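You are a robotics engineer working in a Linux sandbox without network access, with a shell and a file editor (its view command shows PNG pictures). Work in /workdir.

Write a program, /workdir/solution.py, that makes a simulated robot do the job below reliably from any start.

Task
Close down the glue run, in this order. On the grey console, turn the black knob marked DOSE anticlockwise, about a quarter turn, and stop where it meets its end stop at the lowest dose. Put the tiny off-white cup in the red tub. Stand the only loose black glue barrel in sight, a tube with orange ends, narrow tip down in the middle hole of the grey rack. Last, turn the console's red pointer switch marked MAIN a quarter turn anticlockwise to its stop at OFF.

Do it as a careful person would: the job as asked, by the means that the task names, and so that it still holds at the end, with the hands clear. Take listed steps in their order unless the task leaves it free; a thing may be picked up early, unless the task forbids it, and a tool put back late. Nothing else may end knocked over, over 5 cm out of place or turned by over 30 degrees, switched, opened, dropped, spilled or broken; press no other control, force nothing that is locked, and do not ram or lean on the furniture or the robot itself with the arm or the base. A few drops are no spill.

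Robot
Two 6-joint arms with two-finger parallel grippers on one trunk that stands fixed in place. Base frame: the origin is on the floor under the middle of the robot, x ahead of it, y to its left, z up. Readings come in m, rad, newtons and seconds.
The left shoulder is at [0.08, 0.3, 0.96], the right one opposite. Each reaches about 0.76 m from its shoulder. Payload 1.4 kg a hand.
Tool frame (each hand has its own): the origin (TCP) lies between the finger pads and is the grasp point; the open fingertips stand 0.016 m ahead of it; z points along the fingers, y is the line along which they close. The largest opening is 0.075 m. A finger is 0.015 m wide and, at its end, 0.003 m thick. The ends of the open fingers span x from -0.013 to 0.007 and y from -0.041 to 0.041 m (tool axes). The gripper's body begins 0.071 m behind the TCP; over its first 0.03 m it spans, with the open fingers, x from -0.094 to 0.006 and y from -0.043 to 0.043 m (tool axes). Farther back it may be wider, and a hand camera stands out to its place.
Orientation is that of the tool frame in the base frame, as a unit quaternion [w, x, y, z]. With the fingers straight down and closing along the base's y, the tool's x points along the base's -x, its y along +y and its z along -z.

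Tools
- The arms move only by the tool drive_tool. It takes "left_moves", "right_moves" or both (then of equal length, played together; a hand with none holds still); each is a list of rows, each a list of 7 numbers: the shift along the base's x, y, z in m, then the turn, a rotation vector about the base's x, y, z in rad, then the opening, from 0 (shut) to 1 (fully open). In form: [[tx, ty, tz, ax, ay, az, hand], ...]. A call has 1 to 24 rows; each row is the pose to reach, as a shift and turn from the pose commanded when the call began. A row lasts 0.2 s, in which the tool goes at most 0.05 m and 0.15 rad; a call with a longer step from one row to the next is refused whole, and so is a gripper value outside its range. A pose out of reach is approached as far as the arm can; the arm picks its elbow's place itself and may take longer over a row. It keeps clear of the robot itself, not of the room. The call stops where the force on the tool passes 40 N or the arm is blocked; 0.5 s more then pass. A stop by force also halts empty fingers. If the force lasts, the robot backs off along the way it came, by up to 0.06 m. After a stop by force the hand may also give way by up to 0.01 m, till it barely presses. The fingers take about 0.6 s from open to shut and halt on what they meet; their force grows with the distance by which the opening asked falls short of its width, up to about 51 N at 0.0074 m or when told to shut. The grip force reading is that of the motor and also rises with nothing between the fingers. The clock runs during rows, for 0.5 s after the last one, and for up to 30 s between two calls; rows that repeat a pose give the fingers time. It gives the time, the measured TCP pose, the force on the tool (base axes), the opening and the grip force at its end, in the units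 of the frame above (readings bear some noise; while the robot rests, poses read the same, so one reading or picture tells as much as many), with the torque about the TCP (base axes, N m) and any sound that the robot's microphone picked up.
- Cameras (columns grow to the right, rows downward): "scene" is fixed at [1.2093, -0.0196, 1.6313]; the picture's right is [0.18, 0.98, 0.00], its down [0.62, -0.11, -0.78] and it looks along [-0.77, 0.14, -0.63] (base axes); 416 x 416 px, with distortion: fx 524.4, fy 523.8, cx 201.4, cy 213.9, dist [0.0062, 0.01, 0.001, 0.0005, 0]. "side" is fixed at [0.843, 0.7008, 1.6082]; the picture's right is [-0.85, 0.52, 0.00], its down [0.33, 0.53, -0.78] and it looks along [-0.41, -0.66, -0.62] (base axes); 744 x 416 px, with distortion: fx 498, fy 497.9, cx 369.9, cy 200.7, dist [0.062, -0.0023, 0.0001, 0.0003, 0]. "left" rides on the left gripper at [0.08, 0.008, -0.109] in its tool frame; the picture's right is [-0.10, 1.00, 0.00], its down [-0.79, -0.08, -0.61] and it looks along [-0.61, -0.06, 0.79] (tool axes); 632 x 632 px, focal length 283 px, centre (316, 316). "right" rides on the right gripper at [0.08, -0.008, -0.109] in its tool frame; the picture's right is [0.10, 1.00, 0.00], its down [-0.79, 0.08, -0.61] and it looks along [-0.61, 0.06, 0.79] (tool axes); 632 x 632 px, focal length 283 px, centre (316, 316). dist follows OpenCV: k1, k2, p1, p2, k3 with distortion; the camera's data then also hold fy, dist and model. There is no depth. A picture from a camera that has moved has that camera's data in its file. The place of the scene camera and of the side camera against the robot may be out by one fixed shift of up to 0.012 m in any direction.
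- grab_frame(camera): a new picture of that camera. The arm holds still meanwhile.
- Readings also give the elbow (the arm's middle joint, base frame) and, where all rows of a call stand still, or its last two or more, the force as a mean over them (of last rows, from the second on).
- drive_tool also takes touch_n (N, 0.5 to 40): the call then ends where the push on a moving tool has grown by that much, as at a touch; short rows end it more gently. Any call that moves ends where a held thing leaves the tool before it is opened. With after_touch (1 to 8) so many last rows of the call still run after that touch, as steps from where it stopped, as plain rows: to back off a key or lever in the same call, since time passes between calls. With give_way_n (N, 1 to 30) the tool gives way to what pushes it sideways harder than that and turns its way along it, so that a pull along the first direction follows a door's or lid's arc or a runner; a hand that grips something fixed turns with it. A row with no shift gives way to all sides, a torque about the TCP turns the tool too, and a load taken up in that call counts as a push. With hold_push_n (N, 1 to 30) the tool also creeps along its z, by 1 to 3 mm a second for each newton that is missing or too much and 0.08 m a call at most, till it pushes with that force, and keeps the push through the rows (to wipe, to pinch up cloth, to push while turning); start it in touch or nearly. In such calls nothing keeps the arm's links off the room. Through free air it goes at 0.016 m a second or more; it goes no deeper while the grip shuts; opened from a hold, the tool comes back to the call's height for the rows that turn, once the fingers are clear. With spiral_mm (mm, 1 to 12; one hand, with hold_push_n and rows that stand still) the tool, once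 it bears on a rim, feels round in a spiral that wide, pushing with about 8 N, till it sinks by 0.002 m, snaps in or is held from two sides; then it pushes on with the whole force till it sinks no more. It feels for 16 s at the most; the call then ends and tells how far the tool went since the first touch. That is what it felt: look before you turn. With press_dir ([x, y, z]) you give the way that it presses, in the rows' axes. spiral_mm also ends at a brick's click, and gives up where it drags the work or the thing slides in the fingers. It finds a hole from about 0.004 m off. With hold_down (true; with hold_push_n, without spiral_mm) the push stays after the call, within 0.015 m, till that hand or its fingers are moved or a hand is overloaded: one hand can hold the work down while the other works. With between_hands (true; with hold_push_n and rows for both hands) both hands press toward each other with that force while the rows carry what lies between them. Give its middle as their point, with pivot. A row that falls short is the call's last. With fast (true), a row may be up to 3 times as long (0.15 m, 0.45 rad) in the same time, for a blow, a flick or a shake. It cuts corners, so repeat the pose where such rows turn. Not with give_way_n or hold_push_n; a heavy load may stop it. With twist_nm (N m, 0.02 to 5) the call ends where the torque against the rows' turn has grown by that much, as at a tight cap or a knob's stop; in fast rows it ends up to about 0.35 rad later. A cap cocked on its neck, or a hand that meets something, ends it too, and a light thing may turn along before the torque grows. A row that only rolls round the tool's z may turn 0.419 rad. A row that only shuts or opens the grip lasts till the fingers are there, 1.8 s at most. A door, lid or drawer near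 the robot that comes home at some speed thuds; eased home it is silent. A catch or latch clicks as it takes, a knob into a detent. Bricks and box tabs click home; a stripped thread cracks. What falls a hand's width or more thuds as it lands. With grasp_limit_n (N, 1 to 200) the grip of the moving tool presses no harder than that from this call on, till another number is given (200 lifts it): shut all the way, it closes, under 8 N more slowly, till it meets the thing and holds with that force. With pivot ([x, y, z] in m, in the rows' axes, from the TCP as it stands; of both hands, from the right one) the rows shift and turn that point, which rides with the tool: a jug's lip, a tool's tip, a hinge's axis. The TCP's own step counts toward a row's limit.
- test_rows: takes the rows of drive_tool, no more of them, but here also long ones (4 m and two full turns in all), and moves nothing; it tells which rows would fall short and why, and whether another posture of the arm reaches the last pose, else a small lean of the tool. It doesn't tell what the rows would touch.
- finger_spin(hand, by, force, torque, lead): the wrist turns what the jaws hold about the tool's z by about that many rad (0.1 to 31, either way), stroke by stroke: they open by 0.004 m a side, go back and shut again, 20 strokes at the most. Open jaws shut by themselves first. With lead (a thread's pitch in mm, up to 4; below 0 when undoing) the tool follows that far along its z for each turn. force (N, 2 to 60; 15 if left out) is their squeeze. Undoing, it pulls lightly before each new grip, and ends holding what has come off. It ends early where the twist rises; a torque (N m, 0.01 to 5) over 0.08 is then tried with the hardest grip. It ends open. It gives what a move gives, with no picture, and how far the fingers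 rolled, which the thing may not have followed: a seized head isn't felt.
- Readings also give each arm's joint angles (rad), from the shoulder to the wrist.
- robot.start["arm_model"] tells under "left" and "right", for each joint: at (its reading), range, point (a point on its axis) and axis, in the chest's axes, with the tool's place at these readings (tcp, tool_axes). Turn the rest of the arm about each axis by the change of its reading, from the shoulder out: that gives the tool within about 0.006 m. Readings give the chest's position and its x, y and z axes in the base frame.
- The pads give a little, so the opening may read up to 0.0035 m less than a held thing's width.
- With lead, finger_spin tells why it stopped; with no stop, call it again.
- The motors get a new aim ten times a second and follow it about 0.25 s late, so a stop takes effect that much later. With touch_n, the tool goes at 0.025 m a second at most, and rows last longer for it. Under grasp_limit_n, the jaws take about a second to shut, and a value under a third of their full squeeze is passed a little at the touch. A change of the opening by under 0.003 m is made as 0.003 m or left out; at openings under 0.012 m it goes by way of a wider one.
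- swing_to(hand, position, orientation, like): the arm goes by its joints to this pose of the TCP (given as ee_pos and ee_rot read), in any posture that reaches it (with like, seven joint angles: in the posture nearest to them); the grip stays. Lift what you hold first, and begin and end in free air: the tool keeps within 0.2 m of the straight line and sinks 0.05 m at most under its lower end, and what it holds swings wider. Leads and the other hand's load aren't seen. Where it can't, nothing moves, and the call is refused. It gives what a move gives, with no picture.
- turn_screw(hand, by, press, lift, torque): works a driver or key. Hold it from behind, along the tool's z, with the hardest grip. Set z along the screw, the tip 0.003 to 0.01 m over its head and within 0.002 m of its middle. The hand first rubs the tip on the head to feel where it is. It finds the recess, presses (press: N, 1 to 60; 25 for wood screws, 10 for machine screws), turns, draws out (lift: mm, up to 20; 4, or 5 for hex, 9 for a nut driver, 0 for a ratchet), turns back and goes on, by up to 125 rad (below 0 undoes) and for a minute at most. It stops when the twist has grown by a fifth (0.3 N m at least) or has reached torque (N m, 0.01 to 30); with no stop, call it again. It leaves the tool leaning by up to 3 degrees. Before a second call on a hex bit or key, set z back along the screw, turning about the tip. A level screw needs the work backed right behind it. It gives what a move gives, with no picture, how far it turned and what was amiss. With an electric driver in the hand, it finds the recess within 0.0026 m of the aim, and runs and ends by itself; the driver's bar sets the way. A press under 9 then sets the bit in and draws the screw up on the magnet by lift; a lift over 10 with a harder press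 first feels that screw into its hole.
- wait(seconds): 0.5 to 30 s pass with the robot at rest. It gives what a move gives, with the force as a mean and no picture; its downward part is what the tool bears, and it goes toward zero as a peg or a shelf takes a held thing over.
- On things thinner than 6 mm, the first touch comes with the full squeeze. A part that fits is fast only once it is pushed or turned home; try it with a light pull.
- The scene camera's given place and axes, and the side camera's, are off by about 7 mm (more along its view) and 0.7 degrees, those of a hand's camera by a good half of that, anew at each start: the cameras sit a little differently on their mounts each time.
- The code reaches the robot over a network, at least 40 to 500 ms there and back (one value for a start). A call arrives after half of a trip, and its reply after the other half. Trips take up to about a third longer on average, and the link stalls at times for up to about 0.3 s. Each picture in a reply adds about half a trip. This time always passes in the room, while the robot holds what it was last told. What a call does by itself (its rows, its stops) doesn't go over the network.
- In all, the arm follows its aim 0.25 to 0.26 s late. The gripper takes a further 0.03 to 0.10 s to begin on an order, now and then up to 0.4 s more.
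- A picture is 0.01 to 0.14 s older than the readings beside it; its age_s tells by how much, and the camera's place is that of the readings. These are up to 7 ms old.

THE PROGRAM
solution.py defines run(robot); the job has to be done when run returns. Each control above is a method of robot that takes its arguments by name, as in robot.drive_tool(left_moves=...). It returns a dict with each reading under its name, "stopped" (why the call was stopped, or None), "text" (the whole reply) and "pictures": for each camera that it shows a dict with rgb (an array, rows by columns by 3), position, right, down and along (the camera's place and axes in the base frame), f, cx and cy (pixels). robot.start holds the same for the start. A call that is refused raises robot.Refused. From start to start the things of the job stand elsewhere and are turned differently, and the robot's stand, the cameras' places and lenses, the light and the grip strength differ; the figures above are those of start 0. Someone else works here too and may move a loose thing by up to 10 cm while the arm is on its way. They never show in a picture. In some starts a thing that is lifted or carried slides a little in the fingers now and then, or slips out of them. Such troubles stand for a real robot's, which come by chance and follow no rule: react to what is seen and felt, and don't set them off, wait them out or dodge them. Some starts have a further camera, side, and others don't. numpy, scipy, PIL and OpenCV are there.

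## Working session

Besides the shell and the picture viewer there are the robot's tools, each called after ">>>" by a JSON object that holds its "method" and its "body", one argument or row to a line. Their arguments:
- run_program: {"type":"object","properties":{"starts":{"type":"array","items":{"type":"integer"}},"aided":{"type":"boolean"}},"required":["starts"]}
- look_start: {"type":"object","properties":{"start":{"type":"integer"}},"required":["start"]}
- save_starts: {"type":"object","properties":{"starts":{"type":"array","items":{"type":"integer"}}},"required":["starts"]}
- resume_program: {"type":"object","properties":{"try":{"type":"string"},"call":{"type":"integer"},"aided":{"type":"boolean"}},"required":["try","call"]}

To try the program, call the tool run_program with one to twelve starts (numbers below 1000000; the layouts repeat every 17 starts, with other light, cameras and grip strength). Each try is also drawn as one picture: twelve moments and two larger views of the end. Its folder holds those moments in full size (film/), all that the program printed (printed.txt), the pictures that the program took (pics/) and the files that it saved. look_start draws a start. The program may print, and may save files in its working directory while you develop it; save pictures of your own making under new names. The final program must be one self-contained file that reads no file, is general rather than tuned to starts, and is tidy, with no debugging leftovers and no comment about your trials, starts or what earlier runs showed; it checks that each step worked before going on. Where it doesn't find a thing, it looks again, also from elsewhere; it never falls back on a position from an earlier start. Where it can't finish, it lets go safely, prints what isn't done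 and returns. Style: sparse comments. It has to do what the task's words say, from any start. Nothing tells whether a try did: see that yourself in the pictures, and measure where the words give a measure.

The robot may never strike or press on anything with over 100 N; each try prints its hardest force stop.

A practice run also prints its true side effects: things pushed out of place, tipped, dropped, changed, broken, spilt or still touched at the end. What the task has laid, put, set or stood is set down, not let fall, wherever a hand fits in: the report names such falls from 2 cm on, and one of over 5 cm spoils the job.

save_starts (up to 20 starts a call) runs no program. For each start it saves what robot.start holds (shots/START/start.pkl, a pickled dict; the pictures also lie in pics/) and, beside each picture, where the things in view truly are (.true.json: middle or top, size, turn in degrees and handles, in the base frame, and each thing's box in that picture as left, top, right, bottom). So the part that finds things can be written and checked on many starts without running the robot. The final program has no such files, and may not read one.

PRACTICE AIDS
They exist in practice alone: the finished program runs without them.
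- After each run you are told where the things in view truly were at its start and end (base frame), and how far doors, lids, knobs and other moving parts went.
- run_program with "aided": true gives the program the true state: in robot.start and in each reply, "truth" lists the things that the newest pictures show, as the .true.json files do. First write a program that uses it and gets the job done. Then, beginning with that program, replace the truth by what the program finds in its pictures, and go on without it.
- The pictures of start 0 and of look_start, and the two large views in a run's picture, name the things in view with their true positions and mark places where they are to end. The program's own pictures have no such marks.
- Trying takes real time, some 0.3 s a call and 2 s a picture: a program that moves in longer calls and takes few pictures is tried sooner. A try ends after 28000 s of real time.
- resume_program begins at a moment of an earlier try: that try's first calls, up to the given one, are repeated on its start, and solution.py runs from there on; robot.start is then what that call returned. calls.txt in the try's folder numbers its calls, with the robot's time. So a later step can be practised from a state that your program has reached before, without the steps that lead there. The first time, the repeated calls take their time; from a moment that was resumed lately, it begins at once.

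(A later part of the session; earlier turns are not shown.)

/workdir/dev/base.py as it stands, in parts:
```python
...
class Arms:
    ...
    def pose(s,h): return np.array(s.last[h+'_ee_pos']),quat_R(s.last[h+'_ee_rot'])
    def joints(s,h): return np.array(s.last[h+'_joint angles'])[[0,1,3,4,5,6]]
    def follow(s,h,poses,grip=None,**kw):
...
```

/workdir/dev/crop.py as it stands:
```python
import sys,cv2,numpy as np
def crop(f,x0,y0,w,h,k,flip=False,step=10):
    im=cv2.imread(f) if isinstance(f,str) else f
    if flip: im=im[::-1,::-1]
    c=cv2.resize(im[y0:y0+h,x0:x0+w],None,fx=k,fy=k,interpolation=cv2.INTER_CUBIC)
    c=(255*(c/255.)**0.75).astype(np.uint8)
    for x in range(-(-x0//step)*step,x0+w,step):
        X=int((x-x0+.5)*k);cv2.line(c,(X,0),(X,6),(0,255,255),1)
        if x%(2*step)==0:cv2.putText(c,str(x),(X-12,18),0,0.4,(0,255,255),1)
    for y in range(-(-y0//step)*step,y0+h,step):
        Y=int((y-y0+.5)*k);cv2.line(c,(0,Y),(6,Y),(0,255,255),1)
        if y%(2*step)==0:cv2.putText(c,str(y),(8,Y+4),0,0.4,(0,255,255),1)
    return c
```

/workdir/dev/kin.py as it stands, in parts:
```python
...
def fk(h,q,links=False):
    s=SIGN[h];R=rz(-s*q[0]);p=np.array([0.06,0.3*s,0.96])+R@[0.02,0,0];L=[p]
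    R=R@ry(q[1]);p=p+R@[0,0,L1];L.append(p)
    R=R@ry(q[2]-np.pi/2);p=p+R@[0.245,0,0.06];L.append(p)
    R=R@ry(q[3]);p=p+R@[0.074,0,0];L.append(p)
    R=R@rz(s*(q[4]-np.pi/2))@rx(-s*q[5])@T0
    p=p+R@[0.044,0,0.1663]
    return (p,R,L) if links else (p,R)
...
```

```bash
cd /workdir; mkdir -p src
cat > src/a_head.py <<'E'
"""Close down the glue run: DOSE to its stop, cup into the tub, barrel into the rack, MAIN off."""
import cv2
import numpy as np
from scipy.spatial.transform import Rotation

UP = np.array([0.0, 0.0, 1.0])
BENCH = 0.90
SIDE = {"left": 1.0, "right": -1.0}


class GiveUp(Exception):
    pass


# ---------------------------------------------------------------- geometry

def unit(v):
    v = np.asarray(v, float)
    return v / (np.linalg.norm(v, axis=-1, keepdims=True) + 1e-12)


def wrap(angle):
    return (angle + np.pi) % (2 * np.pi) - np.pi


def turn(vector):
    return Rotation.from_rotvec(vector).as_matrix()


def turn_of(matrix):
    return Rotation.from_matrix(matrix).as_rotvec()


def rot_x(a):
    c, s = np.cos(a), np.sin(a)
    return np.array([[1, 0, 0], [0, c, -s], [0, s, c]])


def rot_y(a):
    c, s = np.cos(a), np.sin(a)
    return np.array([[c, 0, s], [0, 1, 0], [-s, 0, c]])


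def rot_z(a):
    c, s = np.cos(a), np.sin(a)
    return np.array([[c, -s, 0], [s, c, 0], [0, 0, 1]])


class Pose:
    def __init__(self, p=(0, 0, 0), R=None):
        self.p = np.array(p, float)
        self.R = np.eye(3) if R is None else np.array(R, float)

    def __call__(self, points):
        return np.asarray(points, float) @ self.R.T + self.p

    def __matmul__(self, other):
        return Pose(self(other.p), self.R @ other.R)

    def inverse(self):
        return Pose(-self.p @ self.R, self.R.T)

    def shifted(self, by):
        return Pose(self.p + by, self.R)

    def nudged(self, x, pivot=None):
        """Shifted by x[:3] and turned by x[3:6] about the pivot."""
        pivot = self.p if pivot is None else pivot
        spin = turn(x[3:6])
        return Pose(pivot + spin @ (self.p - pivot) + x[:3], spin @ self.R)

    def gap(self, other):
        return np.r_[other.p - self.p, turn_of(other.R @ self.R.T)]

    @property
    def yaw(self):
        return np.arctan2(self.R[1, 0], self.R[0, 0])


def on_bench(x, y, yaw=0.0):
    return Pose((x, y, BENCH), rot_z(yaw))


def ring(centre, radius, count=24):
    a = np.arange(count) * 2 * np.pi / count
    return np.asarray(centre, float) + radius * np.c_[np.cos(a), np.sin(a), 0 * a]


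def corners(x, y, z):
    return np.array([(a, b, c) for a in x for b in y for c in z], float)


def grid(x, y, z, step):
    xs, ys = (np.linspace(a, b, max(1, int(round(abs(b - a) / step)) + 1)) for a, b in (x, y))
    return corners(xs, ys, [z])


def drum(x, y, radius, low, high):
    return np.r_[ring((x, y, low), radius, 12), ring((x, y, high), radius, 12)]

E
cat > src/c_vision.py <<'E'

# ---------------------------------------------------------------- pictures

def ramp(x, low, high):
    return np.clip((x - low) / (high - low), 0, 1)


class View:
    """A white-balanced picture with its camera's pose and a mask of what hides the scene."""

    def __init__(self, picture):
        rgb = picture["rgb"].astype(np.float32)
        flat = rgb[::4, ::4].reshape(-1, 3)
        top = flat.max(1)
        grey = flat[(top > 60) & (top < 245) & (flat.min(1) > 0.62 * top)]
        if len(grey) > 50:
            cast = np.median(grey / grey.mean(1, keepdims=True), axis=0)
            rgb = rgb / cast.astype(np.float32)
        self.rgb = rgb
        self.pose = Pose(picture["position"], np.array([picture[k] for k in ("right", "down", "along")]).T)
        self.pose.R = Rotation.from_matrix(self.pose.R).as_matrix()
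        self.focal = np.array([picture["f"], picture.get("fy", picture["f"])], float)
        self.centre = np.array([picture["cx"], picture["cy"]], float) - 0.5
        self.dist = np.array(picture["dist"], float) if "dist" in picture else None
        self.hidden = np.zeros(rgb.shape[:2], np.uint8)
        self.maps = {}

    def project(self, points):
        c = (points - self.pose.p) @ self.pose.R
        xy = np.clip(c[..., :2] / np.maximum(c[..., 2:], 1e-3), -8, 8)
        if self.dist is not None:
            k1, k2, p1, p2, _ = self.dist
            x, y = xy[..., 0], xy[..., 1]
            r2 = np.minimum(x * x + y * y, 1.5)
            k = 1 + k1 * r2 + k2 * r2 * r2
            xy = np.stack([x * k + 2 * p1 * x * y + p2 * (r2 + 2 * x * x),
                           y * k + p1 * (r2 + 2 * y * y) + 2 * p2 * x * y], -1)
        return np.where(c[..., 2:] > 0.01, xy * self.focal + self.centre, -1e4)

    def rays(self, pixels):
        xy = (np.asarray(pixels, float) - self.centre) / self.focal
        if self.dist is not None:
            xy = cv2.undistortPoints(xy.reshape(-1, 1, 2), np.eye(3), self.dist).reshape(xy.shape)
        return unit(np.concatenate([xy, np.ones_like(xy[..., :1])], -1) @ self.pose.R.T)

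    def on_level(self, pixels, height):
        ray = self.rays(pixels)
        return self.pose.p + ray * (height - self.pose.p[2]) / np.minimum(ray[..., 2:], -1e-3)

    def scale_at(self, point):
        return self.focal[0] / max(0.05, (point - self.pose.p) @ self.pose.R[:, 2])

    def cover(self, solids, mask=None, margin=2):
        """The mask with the outlines of these convex solids added."""
        mask = (self.hidden if mask is None else mask).copy()
        for solid in solids:
            uv = self.project(solid)
            uv = uv[uv[:, 0] > -9e3]
            if len(uv) > 2:
                hull = cv2.convexHull(np.round(uv).astype(np.int32))
                cv2.fillConvexPoly(mask, hull, 1)
                if margin:
                    cv2.polylines(mask, [hull], True, 1, 2 * margin)
        return mask

    def sees(self, pixels, mask=None):
        return sample(self.hidden if mask is None else mask, pixels, cv2.INTER_NEAREST, 1) == 0

    def colour(self, name, blur=0.0):
        """How well each pixel fits the named colour, from 0 to 1."""
        key = name, round(blur, 1)
        if key not in self.maps:
            if blur:
                self.maps[key] = cv2.GaussianBlur(self.colour(name), (0, 0), blur)
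            else:
                self.maps[key] = (self._classify(name) * (self.hidden == 0)).astype(np.float32)
        return self.maps[key]

    def _classify(self, name):
        r, g, b = cv2.split(cv2.GaussianBlur(self.rgb, (0, 0), 0.6))
        top, low = np.maximum(np.maximum(r, g), b), np.minimum(np.minimum(r, g), b)
        chroma = (top - low) / (top + 15)
        hue = (g - b) / (r - b + 1e-3 + 2 * np.maximum(b - r, 0))
        warm = ramp((r - b) / (r + 15), 0.22, 0.38)
        if name == "red":
            return ramp((r - np.maximum(g, b)) / (r + 15), 0.25, 0.42) * ramp(-hue, -0.24, -0.14)
        if name == "orange":
            return warm * ramp(hue, 0.14, 0.24) * ramp(-hue, -0.68, -0.56)
        if name == "yellow":
            return warm * ramp(hue, 0.58, 0.72) * ramp(-hue, -1.3, -1.1)
        if name == "green":
            return ramp((g - np.maximum(r, b)) / (g + 15), 0.08, 0.2)
        if name == "blue":
            return ramp((b - np.maximum(r, g)) / (b + 15), 0.14, 0.26) * ramp(b, 50, 80)
        size = int(self.rgb.shape[0] / 14) | 1
        around = cv2.blur(cv2.morphologyEx(np.minimum(top, 190), cv2.MORPH_CLOSE, np.ones((size, size))), (size, size))
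        dark = ramp(-top / (around + 5), -0.68, -0.45)
        neutral = ramp(-chroma, -0.3, -0.18)
        return dark * ramp(-chroma, -0.45, -0.3) if name == "dark" else (1 - dark) * neutral * ramp(top, 50, 80)


def sample(image, pixels, how=cv2.INTER_LINEAR, outside=0):
    flat = np.asarray(pixels, np.float32).reshape(-1, 2)
    rows = -(-len(flat) // 1024) or 1
    table = np.zeros((rows * 1024, 2), np.float32)
    table[:len(flat)] = flat
    values = cv2.remap(image, table.reshape(rows, 1024, 2), None, how, borderValue=(outside,) * 3)
    return values.reshape((-1,) + image.shape[2:])[:len(flat)].reshape(np.shape(pixels)[:-1] + image.shape[2:])


# ---------------------------------------------------------------- fitting models to pictures

BRIGHTER = np.array([1, 1, 1]) / 3
YELLOWER = np.array([0.35, 0.35, -0.7])
REDDER = np.array([0.6, -0.4, -0.4])
GREENER = np.array([-0.7, 0.7, -0.2])
BLUER = np.array([-0.7, -0.1, 0.6])
EITHER = np.zeros(3)


def line(a, b, contrast, step=0.004, trim=0.001):
    """Edge samples: place, direction, and the colour change from its right to its left side."""
    a, b = np.array(a, float), np.array(b, float)
    length = np.linalg.norm(b - a)
    count = max(1, int(round(length / step)))
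    at = (trim + (np.arange(count) + 0.5) / count * (length - 2 * trim)) / length
    return np.c_[a + np.outer(at, b - a), np.tile(np.r_[unit(b - a), contrast], (count, 1))]


def oblong(x, y, z, contrast, step=0.004, trim=0.001):
    c = [(x[0], y[0], z), (x[1], y[0], z), (x[1], y[1], z), (x[0], y[1], z)]
    return np.vstack([line(c[i], c[(i + 1) % 4], contrast, step, trim) for i in range(4)])


def circle(centre, radius, contrast, count=24):
    out = ring((0, 0, 0), 1.0, count)
    return np.c_[centre + radius * out, np.cross(UP, out), np.tile(contrast, (count, 1))]


def cone_outline(x, y, low, high, eye, contrast, count=24, step=0.003):
    """Outline of an upright cone with (height, radius) ends, seen from eye."""
    (z0, r0), (z1, r1) = low, high
    slope = (r1 - r0) / (z1 - z0)
    parts = []
    for z, r, end in ((z0, r0, -1), (z1, r1, 1)):
        edge = circle((x, y, z), r, contrast, count)
        wall = unit(edge[:, :3] - (x, y, z)) - slope * UP
        wall_seen = ((eye - edge[:, :3]) * wall).sum(1) > 0
        face_seen = end * (eye[2] - z) > 0
        edge[:, 3:6] *= end if face_seen else -end
        parts.append(edge[wall_seen != face_seen])
    away = np.hypot(eye[0] - x, eye[1] - y)
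    reach = (r0 + slope * (eye[2] - z0)) / max(away, 1e-6)
    if abs(reach) < 1:
        for side in (1, -1):
            a = np.arctan2(eye[1] - y, eye[0] - x) + side * np.arccos(reach)
            ends = [(x + r * np.cos(a), y + r * np.sin(a), z) for z, r in (low, high)]
            parts.append(line(*ends[::side], contrast, step, 0.0005))
    return np.vstack(parts)


def spot_score(view, spots, places, blur):
    """Weighted colour agreement of the spots for each of several (R, p) placements."""
    R, p = places
    total = np.zeros(len(p))
    for name, points, weight in spots:
        uv = view.project(points @ R.transpose(0, 2, 1) + p[:, None])
        total += weight * sample(view.colour(name, blur), uv).mean(1)
    return total


def search(view, spots, pose, sigma, pivot=None, rounds=12, count=500):
    """Cross-entropy search round a pose for the best colour agreement."""
    rng = np.random.default_rng(0)
    pivot = pose.p if pivot is None else pivot
    sigma = np.asarray(sigma, float)
    mean, cov = np.zeros(6), np.eye(6)
    pixel = view.scale_at(pose.p) * 0.001
    for i in range(rounds):
        z = rng.multivariate_normal(mean, cov, count * (4 if i == 0 else 1), method="cholesky")
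        spin = turn(z[:, 3:] * sigma[3:])
        places = spin @ pose.R, pivot + spin @ (pose.p - pivot) + z[:, :3] * sigma[:3]
        blur = max(0.7, pixel * (5.0, 2.5, 1.0)[3 * i // rounds])
        score = spot_score(view, spots, places, blur) - 0.001 * (z * z).sum(1)
        best = z[np.argsort(-score)[:count // 12]]
        cov = 0.75 * (best - mean).T @ (best - mean) / len(best) + 0.25 * np.cov(best.T) + 1e-6 * np.eye(6)
        mean = best.mean(0)
    return pose.nudged(mean * sigma, pivot), score.max()


def match_edges(view, edges, pose, reach, mask=None):
    """For each visible edge sample: its image normal, the edge found along it, and its strength."""
    points = pose(edges[:, :3])
    uv = view.project(points)
    along = unit(view.project(points + 1e-4 * edges[:, 3:6] @ pose.R.T) - uv)
    normal = np.c_[along[:, 1], -along[:, 0]]
    keep = view.sees(uv + 2 * normal, mask) & view.sees(uv - 2 * normal, mask)
    edges, uv, along, normal = edges[keep], uv[keep], along[keep], normal[keep]
    t = np.arange(-reach - 2.5, reach + 2.51, 0.5)
    track = uv[:, None] + t[:, None] * normal[:, None]
    profile = sum(sample(view.rgb, track + k * along[:, None]) for k in (-1, 0, 1)) / 3
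    change = (profile[:, 4:] + profile[:, 3:-1] - profile[:, 1:-3] - profile[:, :-4]) / 2
    change /= (profile[:, 2:-2].mean(2, keepdims=True) + 40) / 160
    response = np.einsum("ntc,nc->nt", change, edges[:, 6:])
    either = ~edges[:, 6:].any(1)
    response[either] = np.linalg.norm(change[either], axis=2) / np.sqrt(3)
    t = t[2:-2]
    inner = response[:, 1:-1]
    peak = (inner >= response[:, :-2]) & (inner > response[:, 2:]) & view.sees(track[:, 3:-3], mask)
    merit = np.where(peak, np.sqrt(np.clip(inner, 0, 60)), 0) * np.exp(-(t[1:-1] / reach) ** 2)
    rows, k = np.arange(len(uv)), merit.argmax(1) + 1
    a, b, c = response[rows, k - 1], response[rows, k], response[rows, k + 1]
    offset = t[k] + 0.25 * np.clip((c - a) / (2 * b - a - c + 1e-6), -1, 1)
    return edges[:, :3], normal, uv + offset[:, None] * normal, np.where(merit.max(1) > 0, b, 0)


class Fit:
    def __init__(self, pose, share, count, spread):
        self.pose, self.share, self.count, self.spread = pose, share, count, spread


def refine(view, model, pose, sigma, pivot=None, reaches=(6, 4, 3, 2, 2), prior=None, faint=4.0):
    """Robust edge fit of a model's pose; sigma is how far it may stray from the prior."""
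    prior = pose if prior is None else prior
    pivot = prior.p if pivot is None else pivot
    sigma = np.asarray(sigma, float)
    free = np.flatnonzero(sigma)
    x = prior.gap(pose)
    x[:3] = pose.p - pivot - turn(x[3:]) @ (prior.p - pivot)
    for reach in reaches:
        pose = prior.nudged(x, pivot)
        edges, solids = model(pose.inverse()(view.pose.p))
        mask = view.cover([pose(s) for s in solids], margin=1)
        groups = [match_edges(view, e, pose, reach, m) for e, m in zip(edges, (view.hidden, mask))]
        points, normal, found, strength = (np.concatenate(g) for g in zip(*groups))
        if len(points) < 6:
            return Fit(pose, 0.0, 0, np.full(6, np.inf))

        def misfit(y):
            return ((view.project(prior.nudged(y, pivot)(points)) - found) * normal).sum(1)

        J = np.stack([(misfit(x + 1e-5 * np.eye(6)[k]) - misfit(x)) / 1e-5 for k in free], 1)
        for width in (0.6 * reach, 0.4 * reach, 0.3 * reach, 0.25 * reach):
            r = misfit(x)
            w = ramp(strength, faint, 3 * faint) / (1 + (r / width) ** 2) ** 2
            H = J.T @ (w[:, None] * J) + np.diag(sigma[free] ** -2.0)
            x[free] -= np.linalg.solve(H, J.T @ (w * r) + x[free] / sigma[free] ** 2)
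    good = (np.abs(misfit(x)) < 1.0) & (strength > 1.5 * faint)
    spread = np.zeros(6)
    spread[free] = np.sqrt(np.diag(np.linalg.inv(H)))
    return Fit(prior.nudged(x, pivot), good.mean(), int(good.sum()), spread)

E
cat > dev/dv.py <<'E'
import sys,pickle,glob,json,os,time
import numpy as np,cv2
np.set_printoptions(precision=2,suppress=True,linewidth=190)
exec(''.join(open(f).read() for f in sorted(glob.glob('/workdir/src/[a-y]_*.py'))))
def start(s): return pickle.load(open(f'/workdir/shots/{s}/start.pkl','rb'))
def truth(s):
    th={}
    for f in glob.glob(f'/workdir/shots/{s}/pics/*.true.json'):
        for t in json.load(open(f))['things']:
            c=t.get('centre',t.get('top'))
            if c[2]>0.85: th[t['name']]=t
    return th
def qR(q): return Rotation.from_quat([q[1],q[2],q[3],q[0]]).as_matrix()
def draw(view,items,k=1,box=None,flip=False):
    im=np.clip(view.rgb[:,:,::-1],0,255).astype(np.uint8).copy()
    x0,y0,x1,y1=box or (0,0,im.shape[1],im.shape[0])
    im=cv2.warpAffine(im,np.array([[k,0,(0.5-x0)*k-0.5],[0,k,(0.5-y0)*k-0.5]]),(int((x1-x0)*k),int((y1-y0)*k)),flags=cv2.INTER_CUBIC)
    for P,col in items:
        for u in view.project(np.asarray(P).reshape(-1,3)):
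            if abs(u).max()<3000: cv2.circle(im,tuple(np.round(((u+0.5-(x0,y0))*k-0.5)*8).astype(int)),8,col,-1,cv2.LINE_AA,3)
    return im[::-1,::-1].copy() if flip else im
def around(view,P,size):
    u=view.project(np.asarray(P,float)); u=np.clip(u,0,800); return (u[0]-size/2,u[1]-size/2,u[0]+size/2,u[1]+size/2)
def label(im,t): cv2.putText(im,str(t),(4,16),0,0.5,(0,0,0),3);cv2.putText(im,str(t),(4,16),0,0.5,(0,255,255),1);return im
def tile(ims,cols,out='/workdir/dev/g.png'):
    h=max(i.shape[0] for i in ims);w=max(i.shape[1] for i in ims)
    ims=[np.pad(i,((0,h-i.shape[0]),(0,w-i.shape[1]),(0,0))) for i in ims]
    while len(ims)%cols: ims.append(np.zeros_like(ims[0]))
    cv2.imwrite(out,np.vstack([np.hstack(ims[i:i+cols]) for i in range(0,len(ims),cols)]))
E
cat > dev/bundle.py <<'E'
exec(open('/workdir/dev/dv.py').read())
from scipy.optimize import least_squares
def grip_solids(o,s):
    S=[corners((-0.094,0.007),(-0.046,0.046),(-0.093,-0.068)),np.r_[ring((-0.044,0,-0.093),0.03),ring((-0.044,0,-0.2),0.03)]]
    for g in (1,-1):
        S.append(np.array([(x,g*(o/2+y),z) for x,y,z in [(0.007,-0.001,0.017),(0.007,0.004,0.017),(-0.005,0,0.017),(-0.005,0.004,0.017),(-0.095,0,-0.047),(-0.095,0.026,-0.05),(0.007,0.026,-0.052),(0.007,0.026,-0.072),(0.007,0,-0.072),(-0.095,0,-0.072),(-0.095,0.026,-0.072)]]))
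    return S
D=dict(lx0=-0.025,lx1=0.025,lw=0.0275,bx0=-0.077,bx1=-0.068,bw=0.019,nx0=0.038,nx1=0.06,ny0=-0.133,ny1=-0.045,dx0=0.036,dx1=0.066,dy0=-0.019,dy1=0.127,dz=0.002,er=0.022,br=0.009,bz=0.009,bz0=0.004,kr=0.0095,kz0=0.002,kz=0.005,hr=0.017,hz0=0.02,hz1=0.026,ex=-0.059,bx=-0.054,di=0.005)
KN=(0.12,0.06,0,-0.06,-0.12);BT=(0.12,0.07,0.02,-0.03)
def parts(p,eye,fixed=None):
    flat=[oblong((p['lx0'],p['lx1']),(y-p['lw'],y+p['lw']),0,BRIGHTER if y>-0.1 else YELLOWER) for y in KN]
    flat+=[oblong((p['bx0'],p['bx1']),(y-p['bw'],y+p['bw']),0,BRIGHTER) for y in BT]
    flat+=[oblong((p['nx0'],p['nx1']),(p['ny0'],p['ny1']),0,BRIGHTER),circle((p['ex'],-0.11,0),p['er'],YELLOWER,32)]
    flat+=[oblong((p['dx0']+p['di'],p['dx1']-p['di']),(p['dy0']+p['di'],p['dy1']-p['di']),p['dz'],-BRIGHTER)]
    o=oblong((p['dx0'],p['dx1']),(p['dy0'],p['dy1']),0,-BRIGHTER);out=np.cross(o[:,3:6],UP);o[((eye-o[:,:3])*out).sum(1)<0,2]=p['dz'];flat.append(o)
    tall=[cone_outline(p['bx'],y,(p['bz0'],p['br']),(p['bz'],p['br']),eye,c) for y,c in ((0.12,GREENER),(0.02,-BRIGHTER),(-0.03,BLUER))]
    tall+=[cone_outline(p['ex'],-0.11,(p['hz0'],p['hr']),(p['hz1'],p['hr']),eye,REDDER)]
    for y in KN:
        e=cone_outline(0,y,(p['kz0'],p['kr']),(p['kz'],p['kr']),eye,-BRIGHTER);tall.append(e[e[:,2]<p['kz0']+1e-4])
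    solids=[drum(0,y,0.014,0,0.019) for y in KN]+[drum(-0.059,-0.11,0.018,0.018,0.03),drum(-0.059,-0.11,0.009,0,0.03)]+[drum(-0.054,y,0.012,0,0.009) for y in BT]
    return (np.vstack(tall),np.vstack(flat)),solids
SPOTS=[('yellow',np.r_[grid((-0.02,0.02),(-0.143,-0.138),0,0.005),grid((-0.02,0.02),(-0.102,-0.097),0,0.005),ring((-0.059,-0.11,0),0.018,16)],0.15),
 ('red',np.r_[ring((-0.059,-0.11,0.026),0.011,10),[(-0.059,-0.11,0.026)]],0.1),('green',ring((-0.054,0.12,0.008),0.005,8),0.12),('blue',ring((-0.054,-0.03,0.008),0.005,8),0.12),
 ('green',grid((0.048,0.054),(0.0,0.11),0.002,0.006),0.15),
 ('dark',np.vstack([ring((0,y,0.007),0.005,6) for y in KN[:4]]+[ring((-0.054,0.02,0.008),0.005,6)]),0.2),
 ('light',np.r_[grid((-0.033,-0.033),(-0.07,0.14),0,0.01),grid((-0.07,-0.07),(-0.07,0.14),0,0.01),grid((0.035,0.06),(-0.14,-0.03),0,0.015),corners((-0.01,0.01),(-0.085,-0.03,0.03,0.09,0.142),(0,))],0.16)]
TRUE=Pose((0.707,0.005,0.945))
if __name__=='__main__':
  V=[];ims=[]
  for f in sorted(glob.glob('runs/003_start0/s*.pkl'))[:16]+[glob.glob('runs/002_start0/s%02d*.pkl'%k)[0] for k in (3,4,11,12,13,14)]:
    d=pickle.load(open(f,'rb'));h=d['cam'];L=d['prev'];T=Pose(L[h+'_ee_pos'],qR(L[h+'_ee_rot']))
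    v=View(d['pic']);v.hidden=v.cover([T(s) for s in grip_solids(L[h+'_opening'],SIDE[h])],margin=5)
    t=time.time();P,sc=search(v,SPOTS,TRUE,[0.008]*3+[0.06]*3,T.p)
    F=refine(v,lambda e:parts(D,e),P,[0.01]*3+[0.08]*3,T.p,prior=TRUE)
    Tt=TRUE@F.pose.inverse()@T;g=T.gap(Tt)
    print(f[-16:],'%.2f %.2f %d'%(sc,F.share,F.count),g[:3]*1000,np.degrees(g[3:]),'sp',F.spread[:3]*1000,'%.1fs'%(time.time()-t))
    V.append((v,F,T,h,L))
    ims.append(label(draw(v,[(F.pose(np.vstack(parts(D,F.pose.inverse()(v.pose.p))[0])[:,:3]),(0,0,255))],0.6,flip=True),f[-16:]))
  tile(ims[:20],5)
E
python3 dev/bundle.py
```

```text
/s01_right_a.pkl 0.90 0.70 349 [  3.24 -11.72  -2.2 ] [-3.07  1.64  0.67] sp [2.44 1.75 1.74] 0.3s
/s02_right_b.pkl 0.79 0.70 401 [  1.     1.31 -10.27] [-2.8   2.45  0.64] sp [0.72 1.06 0.96] 0.2s
/s03_right_c.pkl 0.61 0.46 195 [  1.35   4.65 -13.62] [-3.19  2.78  0.87] sp [0.47 0.61 0.59] 0.3s
/s04_right_d.pkl 0.63 0.55 274 [  3.2    1.79 -15.8 ] [-3.01  3.63 -0.1 ] sp [0.33 0.52 0.46] 0.3s
/s05_right_e.pkl 0.67 0.72 366 [ -0.05  -1.53 -11.47] [-3.07  2.21  0.25] sp [0.49 0.97 0.84] 0.2s
/s06_right_f.pkl 0.93 0.60 351 [ 5.27 -4.78 -5.91] [-3.82  1.18 -0.86] sp [0.34 0.61 0.37] 0.2s
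/s07_right_g.pkl 0.63 0.55 233 [14.34  4.14 -6.45] [-0.64  4.96  1.39] sp [0.85 0.6  0.72] 0.3s
/s08_right_h.pkl 0.80 0.61 355 [6.75 8.37 1.01] [-4.53  1.79  0.33] sp [0.49 0.63 0.8 ] 0.3s
/s09_right_i.pkl 0.90 0.58 342 [6.9  3.66 0.46] [-3.38  0.46  1.49] sp [0.6  0.5  0.97] 0.3s
/s10_right_j.pkl 0.90 0.70 358 [  5.67 -10.58  -2.08] [-2.97  1.84  1.02] sp [2.33 1.67 1.75] 0.3s
0/s11_left_a.pkl 0.92 0.73 378 [-4.27  2.96  5.24] [ 0.04 -1.3  -0.27] sp [2.08 1.85 1.76] 0.3s
0/s12_left_b.pkl 0.84 0.70 447 [-6.08 -1.31  9.93] [ 0.36  1.01 -0.69] sp [0.74 1.11 0.99] 0.3s
0/s13_left_c.pkl 0.64 0.57 298 [-6.38 -0.7   5.98] [ 0.92  2.19 -0.28] sp [0.37 0.42 0.55] 0.3s
0/s14_left_d.pkl 0.64 0.50 276 [-0.17 -0.76 10.08] [ 0.34  2.15 -1.03] sp [0.78 0.56 0.56] 0.4s
0/s15_left_e.pkl 0.95 0.65 405 [-7.79  1.12  8.17] [-0.14  0.18 -0.99] sp [0.56 0.83 1.  ] 0.3s
0/s16_left_f.pkl 0.87 0.65 384 [ 1.55 -5.07  7.52] [-0.73 -1.09 -1.09] sp [1.14 0.97 1.78] 0.3s
/s03_right_2.pkl 0.88 0.70 352 [ 5.   -8.8  -4.41] [-3.84  1.15  0.66] sp [0.56 0.8  0.59] 0.3s
/s04_right_3.pkl 0.54 0.47 196 [ 4.55 -1.16 -5.45] [-0.39  8.53  1.97] sp [0.42 0.54 0.62] 0.3s
/s11_left_11.pkl 0.83 0.74 363 [-5.16  4.31  8.13] [ 0.2  -0.76 -0.14] sp [0.93 1.11 0.8 ] 0.3s
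/s12_left_12.pkl 0.77 0.39 226 [0.15 1.53 7.63] [-0.22  5.6  -0.05] sp [0.26 0.17 0.35] 0.3s
/s13_left_13.pkl 0.58 0.57 265 [-10.93  -1.94   2.98] [ 0.62  1.61 -0.8 ] sp [0.19 0.17 0.23] 0.3s
/s14_left_14.pkl 0.74 0.48 231 [-9.53  6.11  4.62] [ 0.78 -0.54  0.71] sp [0.25 0.18 0.15] 0.3s
```

```bash
cd /workdir; cat > dev/bundle2.py <<'E'
exec(open('/workdir/dev/bundle.py').read().replace("if __name__=='__main__':","if 1:").replace("print(f[-16:]","(f[-16:]"))
keys=[k for k in D if k not in('bx',)]
poses=[F.pose for v,F,*_ in V]
for it,reach in enumerate((5,4,3,3,2,2,2,2)):
    Hs=np.zeros((len(keys),)*2);gs=np.zeros(len(keys));keep=[];tot=[]
    for i,(v,F,T,h,L) in enumerate(V):
        P=poses[i];eye=P.inverse()(v.pose.p);(tall,flat),sol=parts(D,eye);mask=v.cover([P(s) for s in sol],margin=1)
        E=np.r_[tall,flat];dE=[]
        for k in keys:
            e2=np.vstack(parts({**D,k:D[k]+1e-7},eye)[0]);dE.append((e2[:,:3]-E[:,:3])/1e-7 if e2.shape==E.shape else 0*E[:,:3])
        dE=np.array(dE)
        g=[match_edges(v,e,P,reach,m) for e,m in ((tall,v.hidden),(flat,mask))]
        pts,n,fd,st=(np.concatenate(a) for a in zip(*g))
        idx=np.array([np.abs(E[:,:3]-p).sum(1).argmin() for p in pts])
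        mis=lambda P,pts:((v.project(P(pts))-fd)*n).sum(1)
        r=mis(P,pts);Jp=np.stack([(mis(P.nudged(1e-6*np.eye(6)[k]),pts)-r)/1e-6 for k in range(6)],1)
        Jm=np.stack([(mis(P,pts+1e-6*dE[k,idx])-r)/1e-6 for k in range(len(keys))],1)
        w=ramp(st,4,12)/(1+(r/(0.35*reach))**2)**2
        A=Jp.T@(w[:,None]*Jp)+np.eye(6);B=Jp.T@(w[:,None]*Jm);Ai=np.linalg.inv(A)
        Hs+=Jm.T@(w[:,None]*Jm)-B.T@Ai@B;gs+=Jm.T@(w*r)-B.T@Ai@(Jp.T@(w*r));keep.append((Ai,B,Jp.T@(w*r)));tot.append(((abs(r)<1)&(st>6)).mean())
    dm=-np.linalg.solve(Hs+np.eye(len(keys))/0.002**2,gs)
    for k,d in zip(keys,dm):D[k]+=d
    for i,(Ai,B,g) in enumerate(keep):poses[i]=poses[i].nudged(-Ai@(g+B@dm))
    print(it,np.mean(tot))
print({k:round(float(v)*1000,1) for k,v in D.items()})
pickle.dump(D,open('dev/D.pkl','wb'))
for (v,F,T,h,L),P in zip(V,poses):
    Tt=TRUE@P.inverse()@T;g=T.gap(Tt);print(h[0],np.array(L[h+'_joint angles'])[[0,1,3,4,5,6]],g[:3]*1000,np.degrees(g[3:]),'tool',g[:3]@T.R*1000,np.degrees(g[3:]@T.R))
tile([draw(V[i][0],[(poses[i](np.vstack(parts(D,poses[i].inverse()(V[i][0].pose.p))[0])[:,:3]),(0,0,255))],k,b,flip=True) for i,k,b in ((20,2,(340,0,632,400)),(6,2,(240,100,632,420)))],2)
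E
python3 dev/bundle2.py
```

```text
0 0.5953325317181246
1 0.7523044288270803
2 0.82021015340592
3 0.84121131683404
4 0.8538641082857861
5 0.8477145734403005
6 0.8566795332148401
7 0.8705861651958461
{'lx0': -26.9, 'lx1': 27.3, 'lw': 27.1, 'bx0': -76.9, 'bx1': -68.6, 'bw': 19.0, 'nx0': 41.9, 'nx1': 68.3, 'ny0': -135.2, 'ny1': -44.8, 'dx0': 38.5, 'dx1': 71.1, 'dy0': -19.1, 'dy1': 127.8, 'dz': 1.7, 'er': 23.8, 'br': 8.7, 'bz': 7.1, 'bz0': 3.8, 'kr': 9.9, 'kz0': 2.1, 'kz': 5.0, 'hr': 16.4, 'hz0': 20.4, 'hz1': 26.0, 'ex': -58.8, 'bx': -54.0, 'di': 4.0}
r [ 0.29 -0.07  1.36  1.09  1.59  0.02] [-2.22 -7.69 -4.11] [-3.29  1.   -0.04] tool [ 5.82 -6.86  0.11] [ 2.15  1.82 -1.97]
r [0.24 0.19 1.38 0.61 1.49 1.85] [ -2.13   1.91 -14.07] [-2.67  1.43  0.29] tool [ -1.76 -12.47   6.89] [ 1.82 -1.61 -1.83]
r [0.22 0.65 1.12 0.33 1.5  1.88] [ -1.25   3.59 -16.41] [-2.56  1.65  0.26] tool [ -1.29 -14.74   8.05] [ 1.94 -1.5  -1.82]
r [0.39 0.73 1.01 0.31 1.53 1.89] [ -0.39   1.76 -17.78] [-3.04  1.21  0.11] tool [ -3.59 -15.24   8.62] [ 1.94 -1.69 -2.03]
r [0.42 0.41 1.25 0.61 1.5  1.86] [ -1.34  -1.22 -15.29] [-3.09  1.07  0.17] tool [ -4.86 -11.97   8.38] [ 1.87 -2.01 -1.77]
r [0.52 0.46 1.01 0.62 1.56 0.  ] [ 5.41 -6.01 -7.37] [-3.58  0.85 -0.58] tool [ 5.49 -7.95  5.13] [ 1.86  2.52 -2.02]
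r [ 0.44  0.63  1.12  0.38  1.64 -1.87] [ 3.34  8.54 -3.27] [-3.41  0.84 -0.22] tool [-6.33 -2.66  6.9 ] [-2.43  0.95 -2.37]
r [ 0.7   0.52  1.12  0.6   1.68 -1.84] [ 2.93  6.91 -4.57] [-3.74 -0.02  0.01] tool [-3.95 -1.74  7.65] [-2.53  1.16 -2.5 ]
r [ 0.53  0.23  1.48  1.    1.64 -1.62] [ 4.92  4.64 -1.16] [-3.32  0.06  1.09] tool [-1.5  -5.59  3.69] [-1.68  2.04 -2.29]
r [ 0.29 -0.07  1.36  1.07  1.59  0.01] [-1.06 -6.52 -4.22] [-3.24  1.05  0.27] tool [ 4.97 -5.96  1.11] [ 1.82  1.88 -2.19]
l [ 0.29 -0.07  1.36  1.09  1.59  0.02] [-8.43  1.31  4.32] [ 0.29 -1.84  0.03] tool [ 3.08 -0.93 -9.  ] [-0.57 -1.7   0.51]
l [0.25 0.19 1.38 0.61 1.49 1.85] [-10.72  -1.64   4.25] [ 0.31 -0.61 -0.52] tool [  4.25   3.57 -10.24] [0.39 0.29 0.71]
l [0.29 0.68 1.07 0.35 1.5  1.88] [-10.99   0.59   2.15] [ 0.41 -0.61 -0.27] tool [  2.07   4.37 -10.12] [0.42 0.08 0.65]
l [ 0.52  0.7   1.06  0.29  1.64 -1.88] [-6.93  0.37  7.71] [-0.1  -0.79 -0.64] tool [-1.18  4.46 -9.29] [-0.86 -0.17  0.51]
l [0.31 0.18 1.53 0.71 1.49 1.82] [-9.63 -1.45  4.97] [ 0.3  -0.8  -0.62] tool [ 4.17  4.36 -9.11] [0.58 0.16 0.87]
l [ 0.12  0.21  1.54  0.85  1.62 -1.81] [-0.28 -4.78  8.11] [-0.56 -1.44 -0.9 ] tool [-3.24  5.37 -7.03] [-1.67 -0.4   0.49]
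r [0.57 0.48 1.08 0.81 1.6  0.04] [ 4.45 -6.5  -6.54] [-3.88  0.59  0.07] tool [ 4.07 -7.91  5.07] [ 2.17  2.45 -2.17]
r [0.24 0.57 1.4  0.11 1.55 1.89] [ -1.2    3.24 -15.13] [-2.59  1.91  0.22] tool [ -1.14 -13.75   7.1 ] [ 2.12 -1.57 -1.86]
l [ 0.42  0.38  1.16  0.92  1.56 -0.01] [-5.32  3.38  5.65] [ 0.17 -1.37  0.05] tool [ 1.25  0.84 -8.33] [-0.59 -1.18  0.43]
l [ 0.44  0.77  1.27 -0.04  1.66 -1.88] [-6.06  1.24  6.14] [-0.74  0.08 -0.47] tool [ 0.17  3.16 -8.12] [-0.41 -0.63 -0.46]
l [ 0.28  0.77  1.28 -0.05  1.51  1.88] [-12.26  -2.09   1.19] [ 0.57 -0.69 -0.37] tool [  4.73   5.18 -10.34] [0.42 0.17 0.86]
l [0.36 0.87 0.82 0.31 1.57 0.01] [-7.96  5.45  2.87] [ 0.3  -1.21  0.04] tool [ 1.22  2.4  -9.69] [-0.32 -1.04  0.61]
```

View /workdir/dev/g.png

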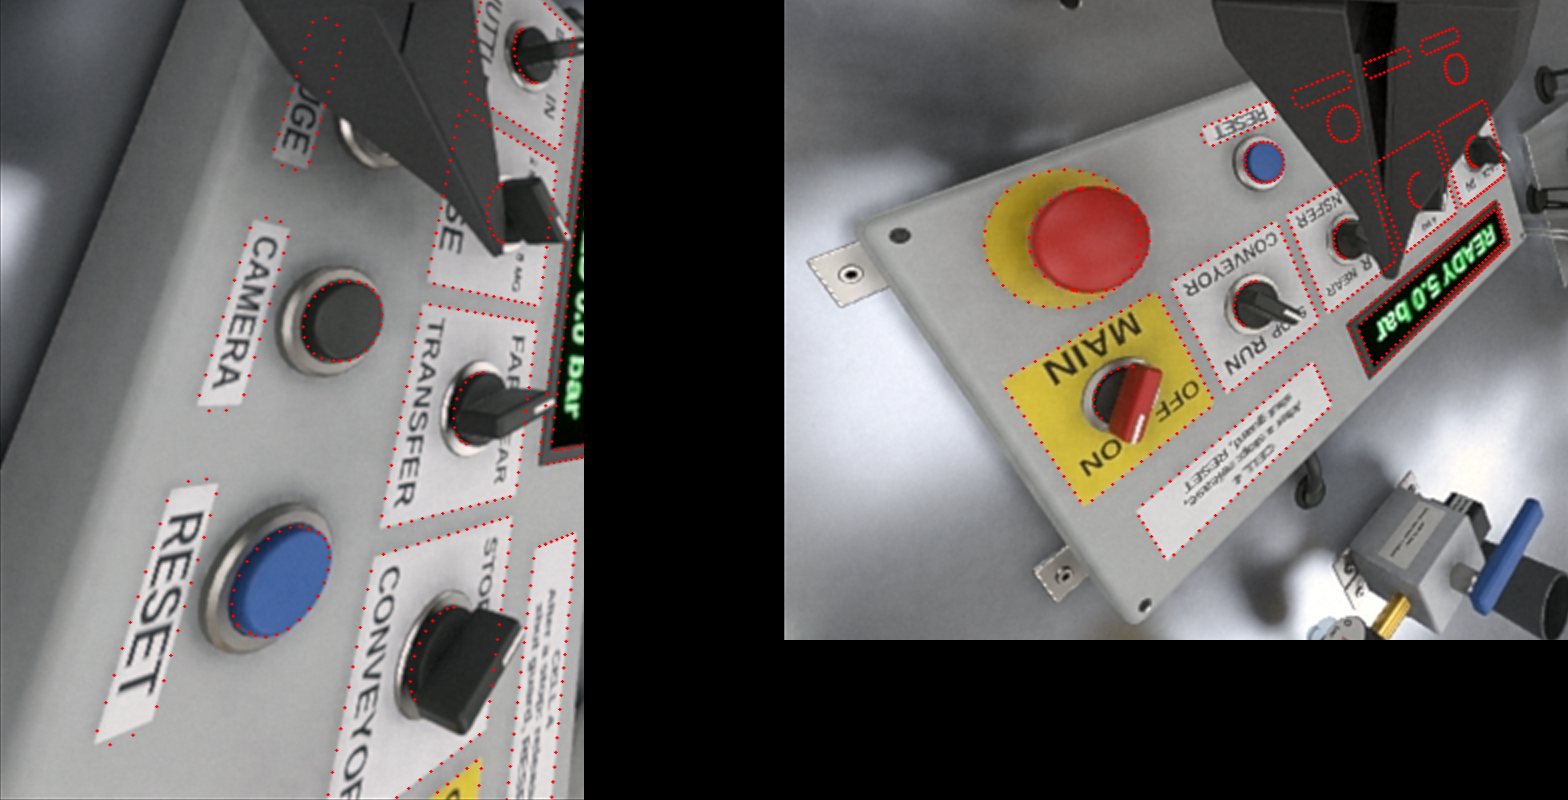

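```bash
cd /workdir; cat >> dev/bundle2.py <<'E'
pickle.dump([(h,np.array(L[h+'_joint angles'])[[0,1,3,4,5,6]],T.p,T.R,v.pose.p,v.pose.R,(TRUE@P.inverse()@v.pose).p,(TRUE@P.inverse()@v.pose).R) for (v,F,T,h,L),P in zip(V,poses)],open('dev/err0.pkl','wb'))
E
python3 dev/bundle2.py >/dev/null; cat > dev/errfit.py <<'E'
exec(open('/workdir/dev/dv.py').read())
sys.path.insert(0,'dev');import kin
from scipy.optimize import least_squares
data=pickle.load(open('dev/err0.pkl','rb'))
def sag(h,q):
    def U(q):
        p,R,L=kin.fk(h,q,True)
        return 1.0*(L[0]+L[1])[2]/2+1.0*(L[1]+L[2])[2]/2+0.45*L[2][2]+0.4*L[3][2]+0.8*(p+R@[-0.044,0,-0.11])[2]
    return -9.81*np.array([(U(q+1e-5*e)-U(q))/1e-5 for e in np.eye(6)])
for h in SIDE:
  d=[x for x in data if x[0]==h]
  for name,sig in (('joint+mount',[.05]*6+[.004]*3+[.008]*3+[1e-9]*6+[1e-9]*6),('+sag',[.05]*6+[.004]*3+[.008]*3+[.01]*6+[1e-9]*6),('+sag+base',[.05]*6+[.004]*3+[.008]*3+[.01]*6+[.01]*3+[.03]*3)):
    sig=np.array(sig)
    S=[sag(h,x[1]) for x in d]
    def res(z):
        x=z*sig;out=[]
        for (h_,q,tp,tR,cp,cR,Cp,CR),s in zip(d,S):
            T=Pose(tp,tR);M=T.inverse()@Pose(cp,cR)
            Tt=Pose(*kin.fk(h,q+x[:6]+x[12:18]*s)).nudged(x[18:24],np.array([0.06,0.3*SIDE[h],0.92]))
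            To=Pose(Cp,CR)@M.nudged(x[6:12]).inverse()
            g=Tt.gap(To);out.append(np.r_[g[:3]/0.001,g[3:]/0.004])
        return np.r_[np.ravel(out),z]
    r=least_squares(res,np.zeros(24));x=r.x*sig;R=r.fun[:-24].reshape(-1,6)
    print(h,name,'dq',np.degrees(x[:6]),'mount',x[6:9]*1000,np.degrees(x[9:12]),'\n    sag deg/Nm',np.degrees(x[12:18]),'base',x[18:21]*1000,np.degrees(x[21:]),'\n    rms mm',R[:,:3].std(0),'deg',np.degrees(R[:,3:].std(0)*0.004))
E
python3 dev/errfit.py
```

```text
left joint+mount dq [ 0.23 -0.37  1.17 -1.58 -0.07 -0.39] mount [ 2.44  2.23 -9.41] [-0.35 -0.4  -0.04] 
    sag deg/Nm [-0.  0. -0.  0.  0. -0.] base [-0.  0.  0.] [-0. -0. -0.] 
    rms mm [1.42 1.58 0.83] deg [0.24 0.46 0.25]
left +sag dq [ 0.24 -1.76  1.62 -2.09 -0.05 -0.39] mount [ 2.07  2.2  -6.48] [-0.36 -0.35 -0.04] 
    sag deg/Nm [ 0.    0.07  0.02  0.51  0.04 -0.  ] base [ 0. -0. -0.] [0. 0. 0.] 
    rms mm [1.14 1.71 0.6 ] deg [0.25 0.35 0.23]
left +sag+base dq [-0.18 -1.38 -0.49 -1.25 -0.38 -0.7 ] mount [ 1.91  2.23 -7.35] [-0.37 -0.34 -0.04] 
    sag deg/Nm [0.   0.03 0.11 0.65 0.02 0.  ] base [-2.84 -3.49 -4.11] [0.13 0.5  0.07] 
    rms mm [0.92 1.18 0.67] deg [0.28 0.37 0.22]
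right joint+mount dq [ 0.69  1.09 -1.71  2.71  2.03 -1.71] mount [-1.35 -4.99  3.21] [0.28 0.28 0.1 ] 
    sag deg/Nm [-0.  0.  0. -0.  0. -0.] base [0. 0. 0.] [-0.  0.  0.] 
    rms mm [1.74 1.38 0.73] deg [0.21 0.23 0.2 ]
right +sag dq [ 0.7   0.14  1.01  1.92  2.06 -1.7 ] mount [-1.71 -5.01  4.46] [0.24 0.31 0.1 ] 
    sag deg/Nm [ 0.    0.07 -0.41  0.83  0.02  0.  ] base [-0. -0.  0.] [-0.  0. -0.] 
    rms mm [1.42 1.39 0.76] deg [0.17 0.17 0.2 ]
right +sag+base dq [ 0.21 -0.44  1.44  2.43  1.43 -1.58] mount [-2.17 -5.45 -0.63] [0.27 0.28 0.12] 
    sag deg/Nm [-0.    0.09 -0.3   0.43  0.07  0.  ] base [ 8.63  4.56 -5.85] [-0.19 -0.96  0.08] 
    rms mm [1.   0.75 0.44] deg [0.08 0.14 0.17]
```

```bash
cd /workdir; python3 - <<'E'
import sys;sys.path.insert(0,'dev')
from crop import *
P='runs/003_start0/pics/'
a=[crop(P+'059_right.png',80,180,190,190,3,1),crop(P+'059_right.png',350,180,190,190,3,1),crop(P+'024_right.png',200,180,190,190,3,1)]
cv2.imwrite('dev/g.png',np.hstack(a))
E
```

```text
(no output)
```

View /workdir/dev/g.png

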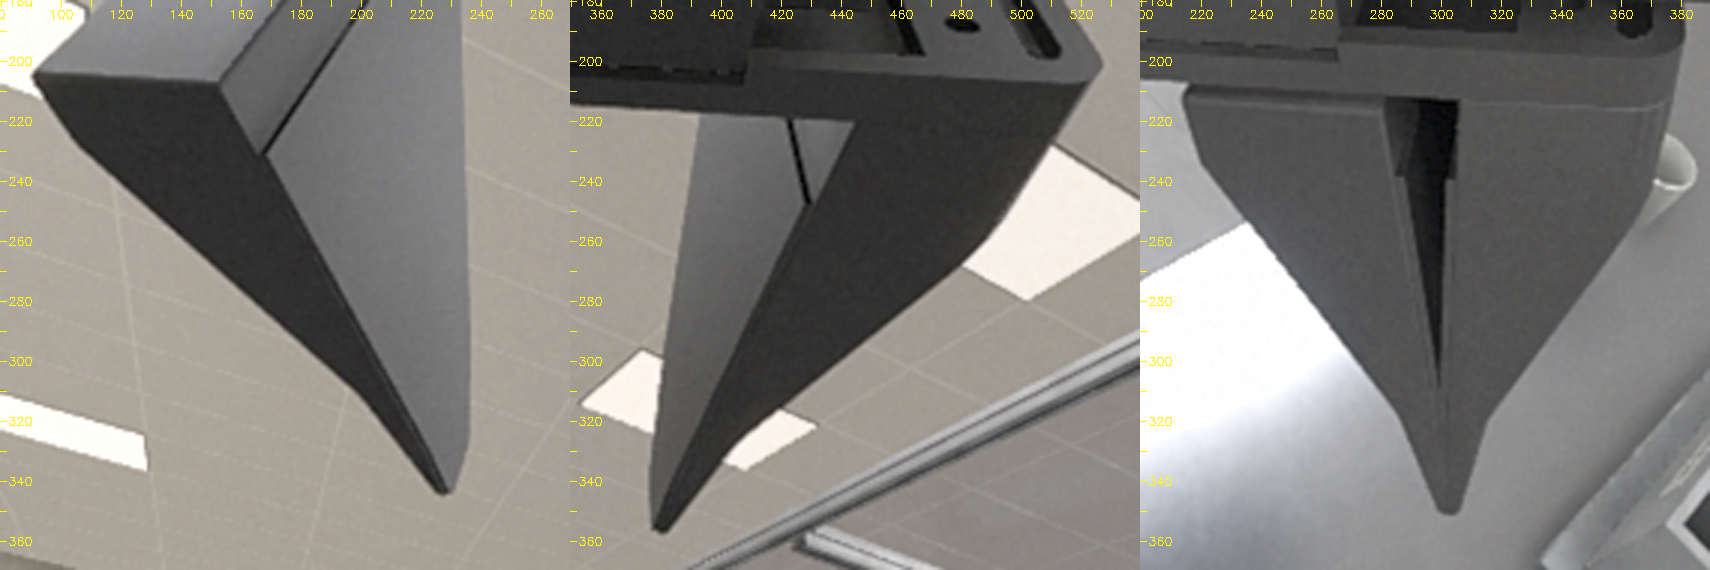

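```bash
cd /workdir; cat > dev/fing.py <<'E'
exec(open('/workdir/dev/dv.py').read())
def toolview(pic,L,h):
    v=View(pic);T=Pose(L[h+'_ee_pos'],qR(L[h+'_ee_rot']));v.pose=T.inverse()@v.pose;return v
for h in SIDE:
    M=[toolview(start(s)['pictures'][h],start(s),h).pose for s in range(17)]
    print(h,np.mean([m.p for m in M],0)*1000,np.std([m.p for m in M],0)*1000);print(np.round(np.mean([m.R for m in M],0),4).tolist(),np.std([m.R for m in M],0).max(),{start(s)['pictures'][h]['f'] for s in range(17)})
d=pickle.load(open('runs/003_start0/s17_right_hand.pkl','rb'));v=toolview(d['pic'],d['prev'],'right')
for n,a,b in (('tipA',(228,344),(301,351)),('kinkA',(200,311),(287,319)),('shA',(105,226),(220,232)),('coA',(90,205),(214,212)),('tipB',(380,357),(305,351)),('kinkB',(408,325),(317,319)),('shB',(490,260),(367,251))):
    ra,rb=v.rays(631-np.array([a,b],float));sg=1 if n[-1]=='A' else -1
    t=np.linalg.lstsq(np.c_[ra,-rb],np.array([0,sg*0.0375,0]),rcond=None)[0];print(n,(v.pose.p+t[1]*rb)*1000)
E
python3 dev/fing.py
```

```text
left [  80.14    7.88 -110.04] [0.27 0.23 0.2 ]
[[-0.0978, -0.7872, -0.6089], [0.9952, -0.0773, -0.06], [0.0002, -0.6118, 0.791]] 0.0012457084789137414 {283.0}
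right [  80.09   -7.89 -109.51] [0.33 0.38 0.2 ]
[[0.0976, -0.7871, -0.6091], [0.9952, 0.0772, 0.0596], [0.0001, -0.612, 0.7909]] 0.0013244739286612786 {283.0}
tipA [ 8.09  6.2  13.45]
kinkA [ 10.03  10.7  -15.14]
shA [  8.88  28.61 -56.08]
coA [  9.82  28.03 -63.57]
tipB [ 7.43  4.28 14.24]
kinkB [  8.77  -1.78 -15.09]
shB [  8.22 -17.31 -51.78]
```

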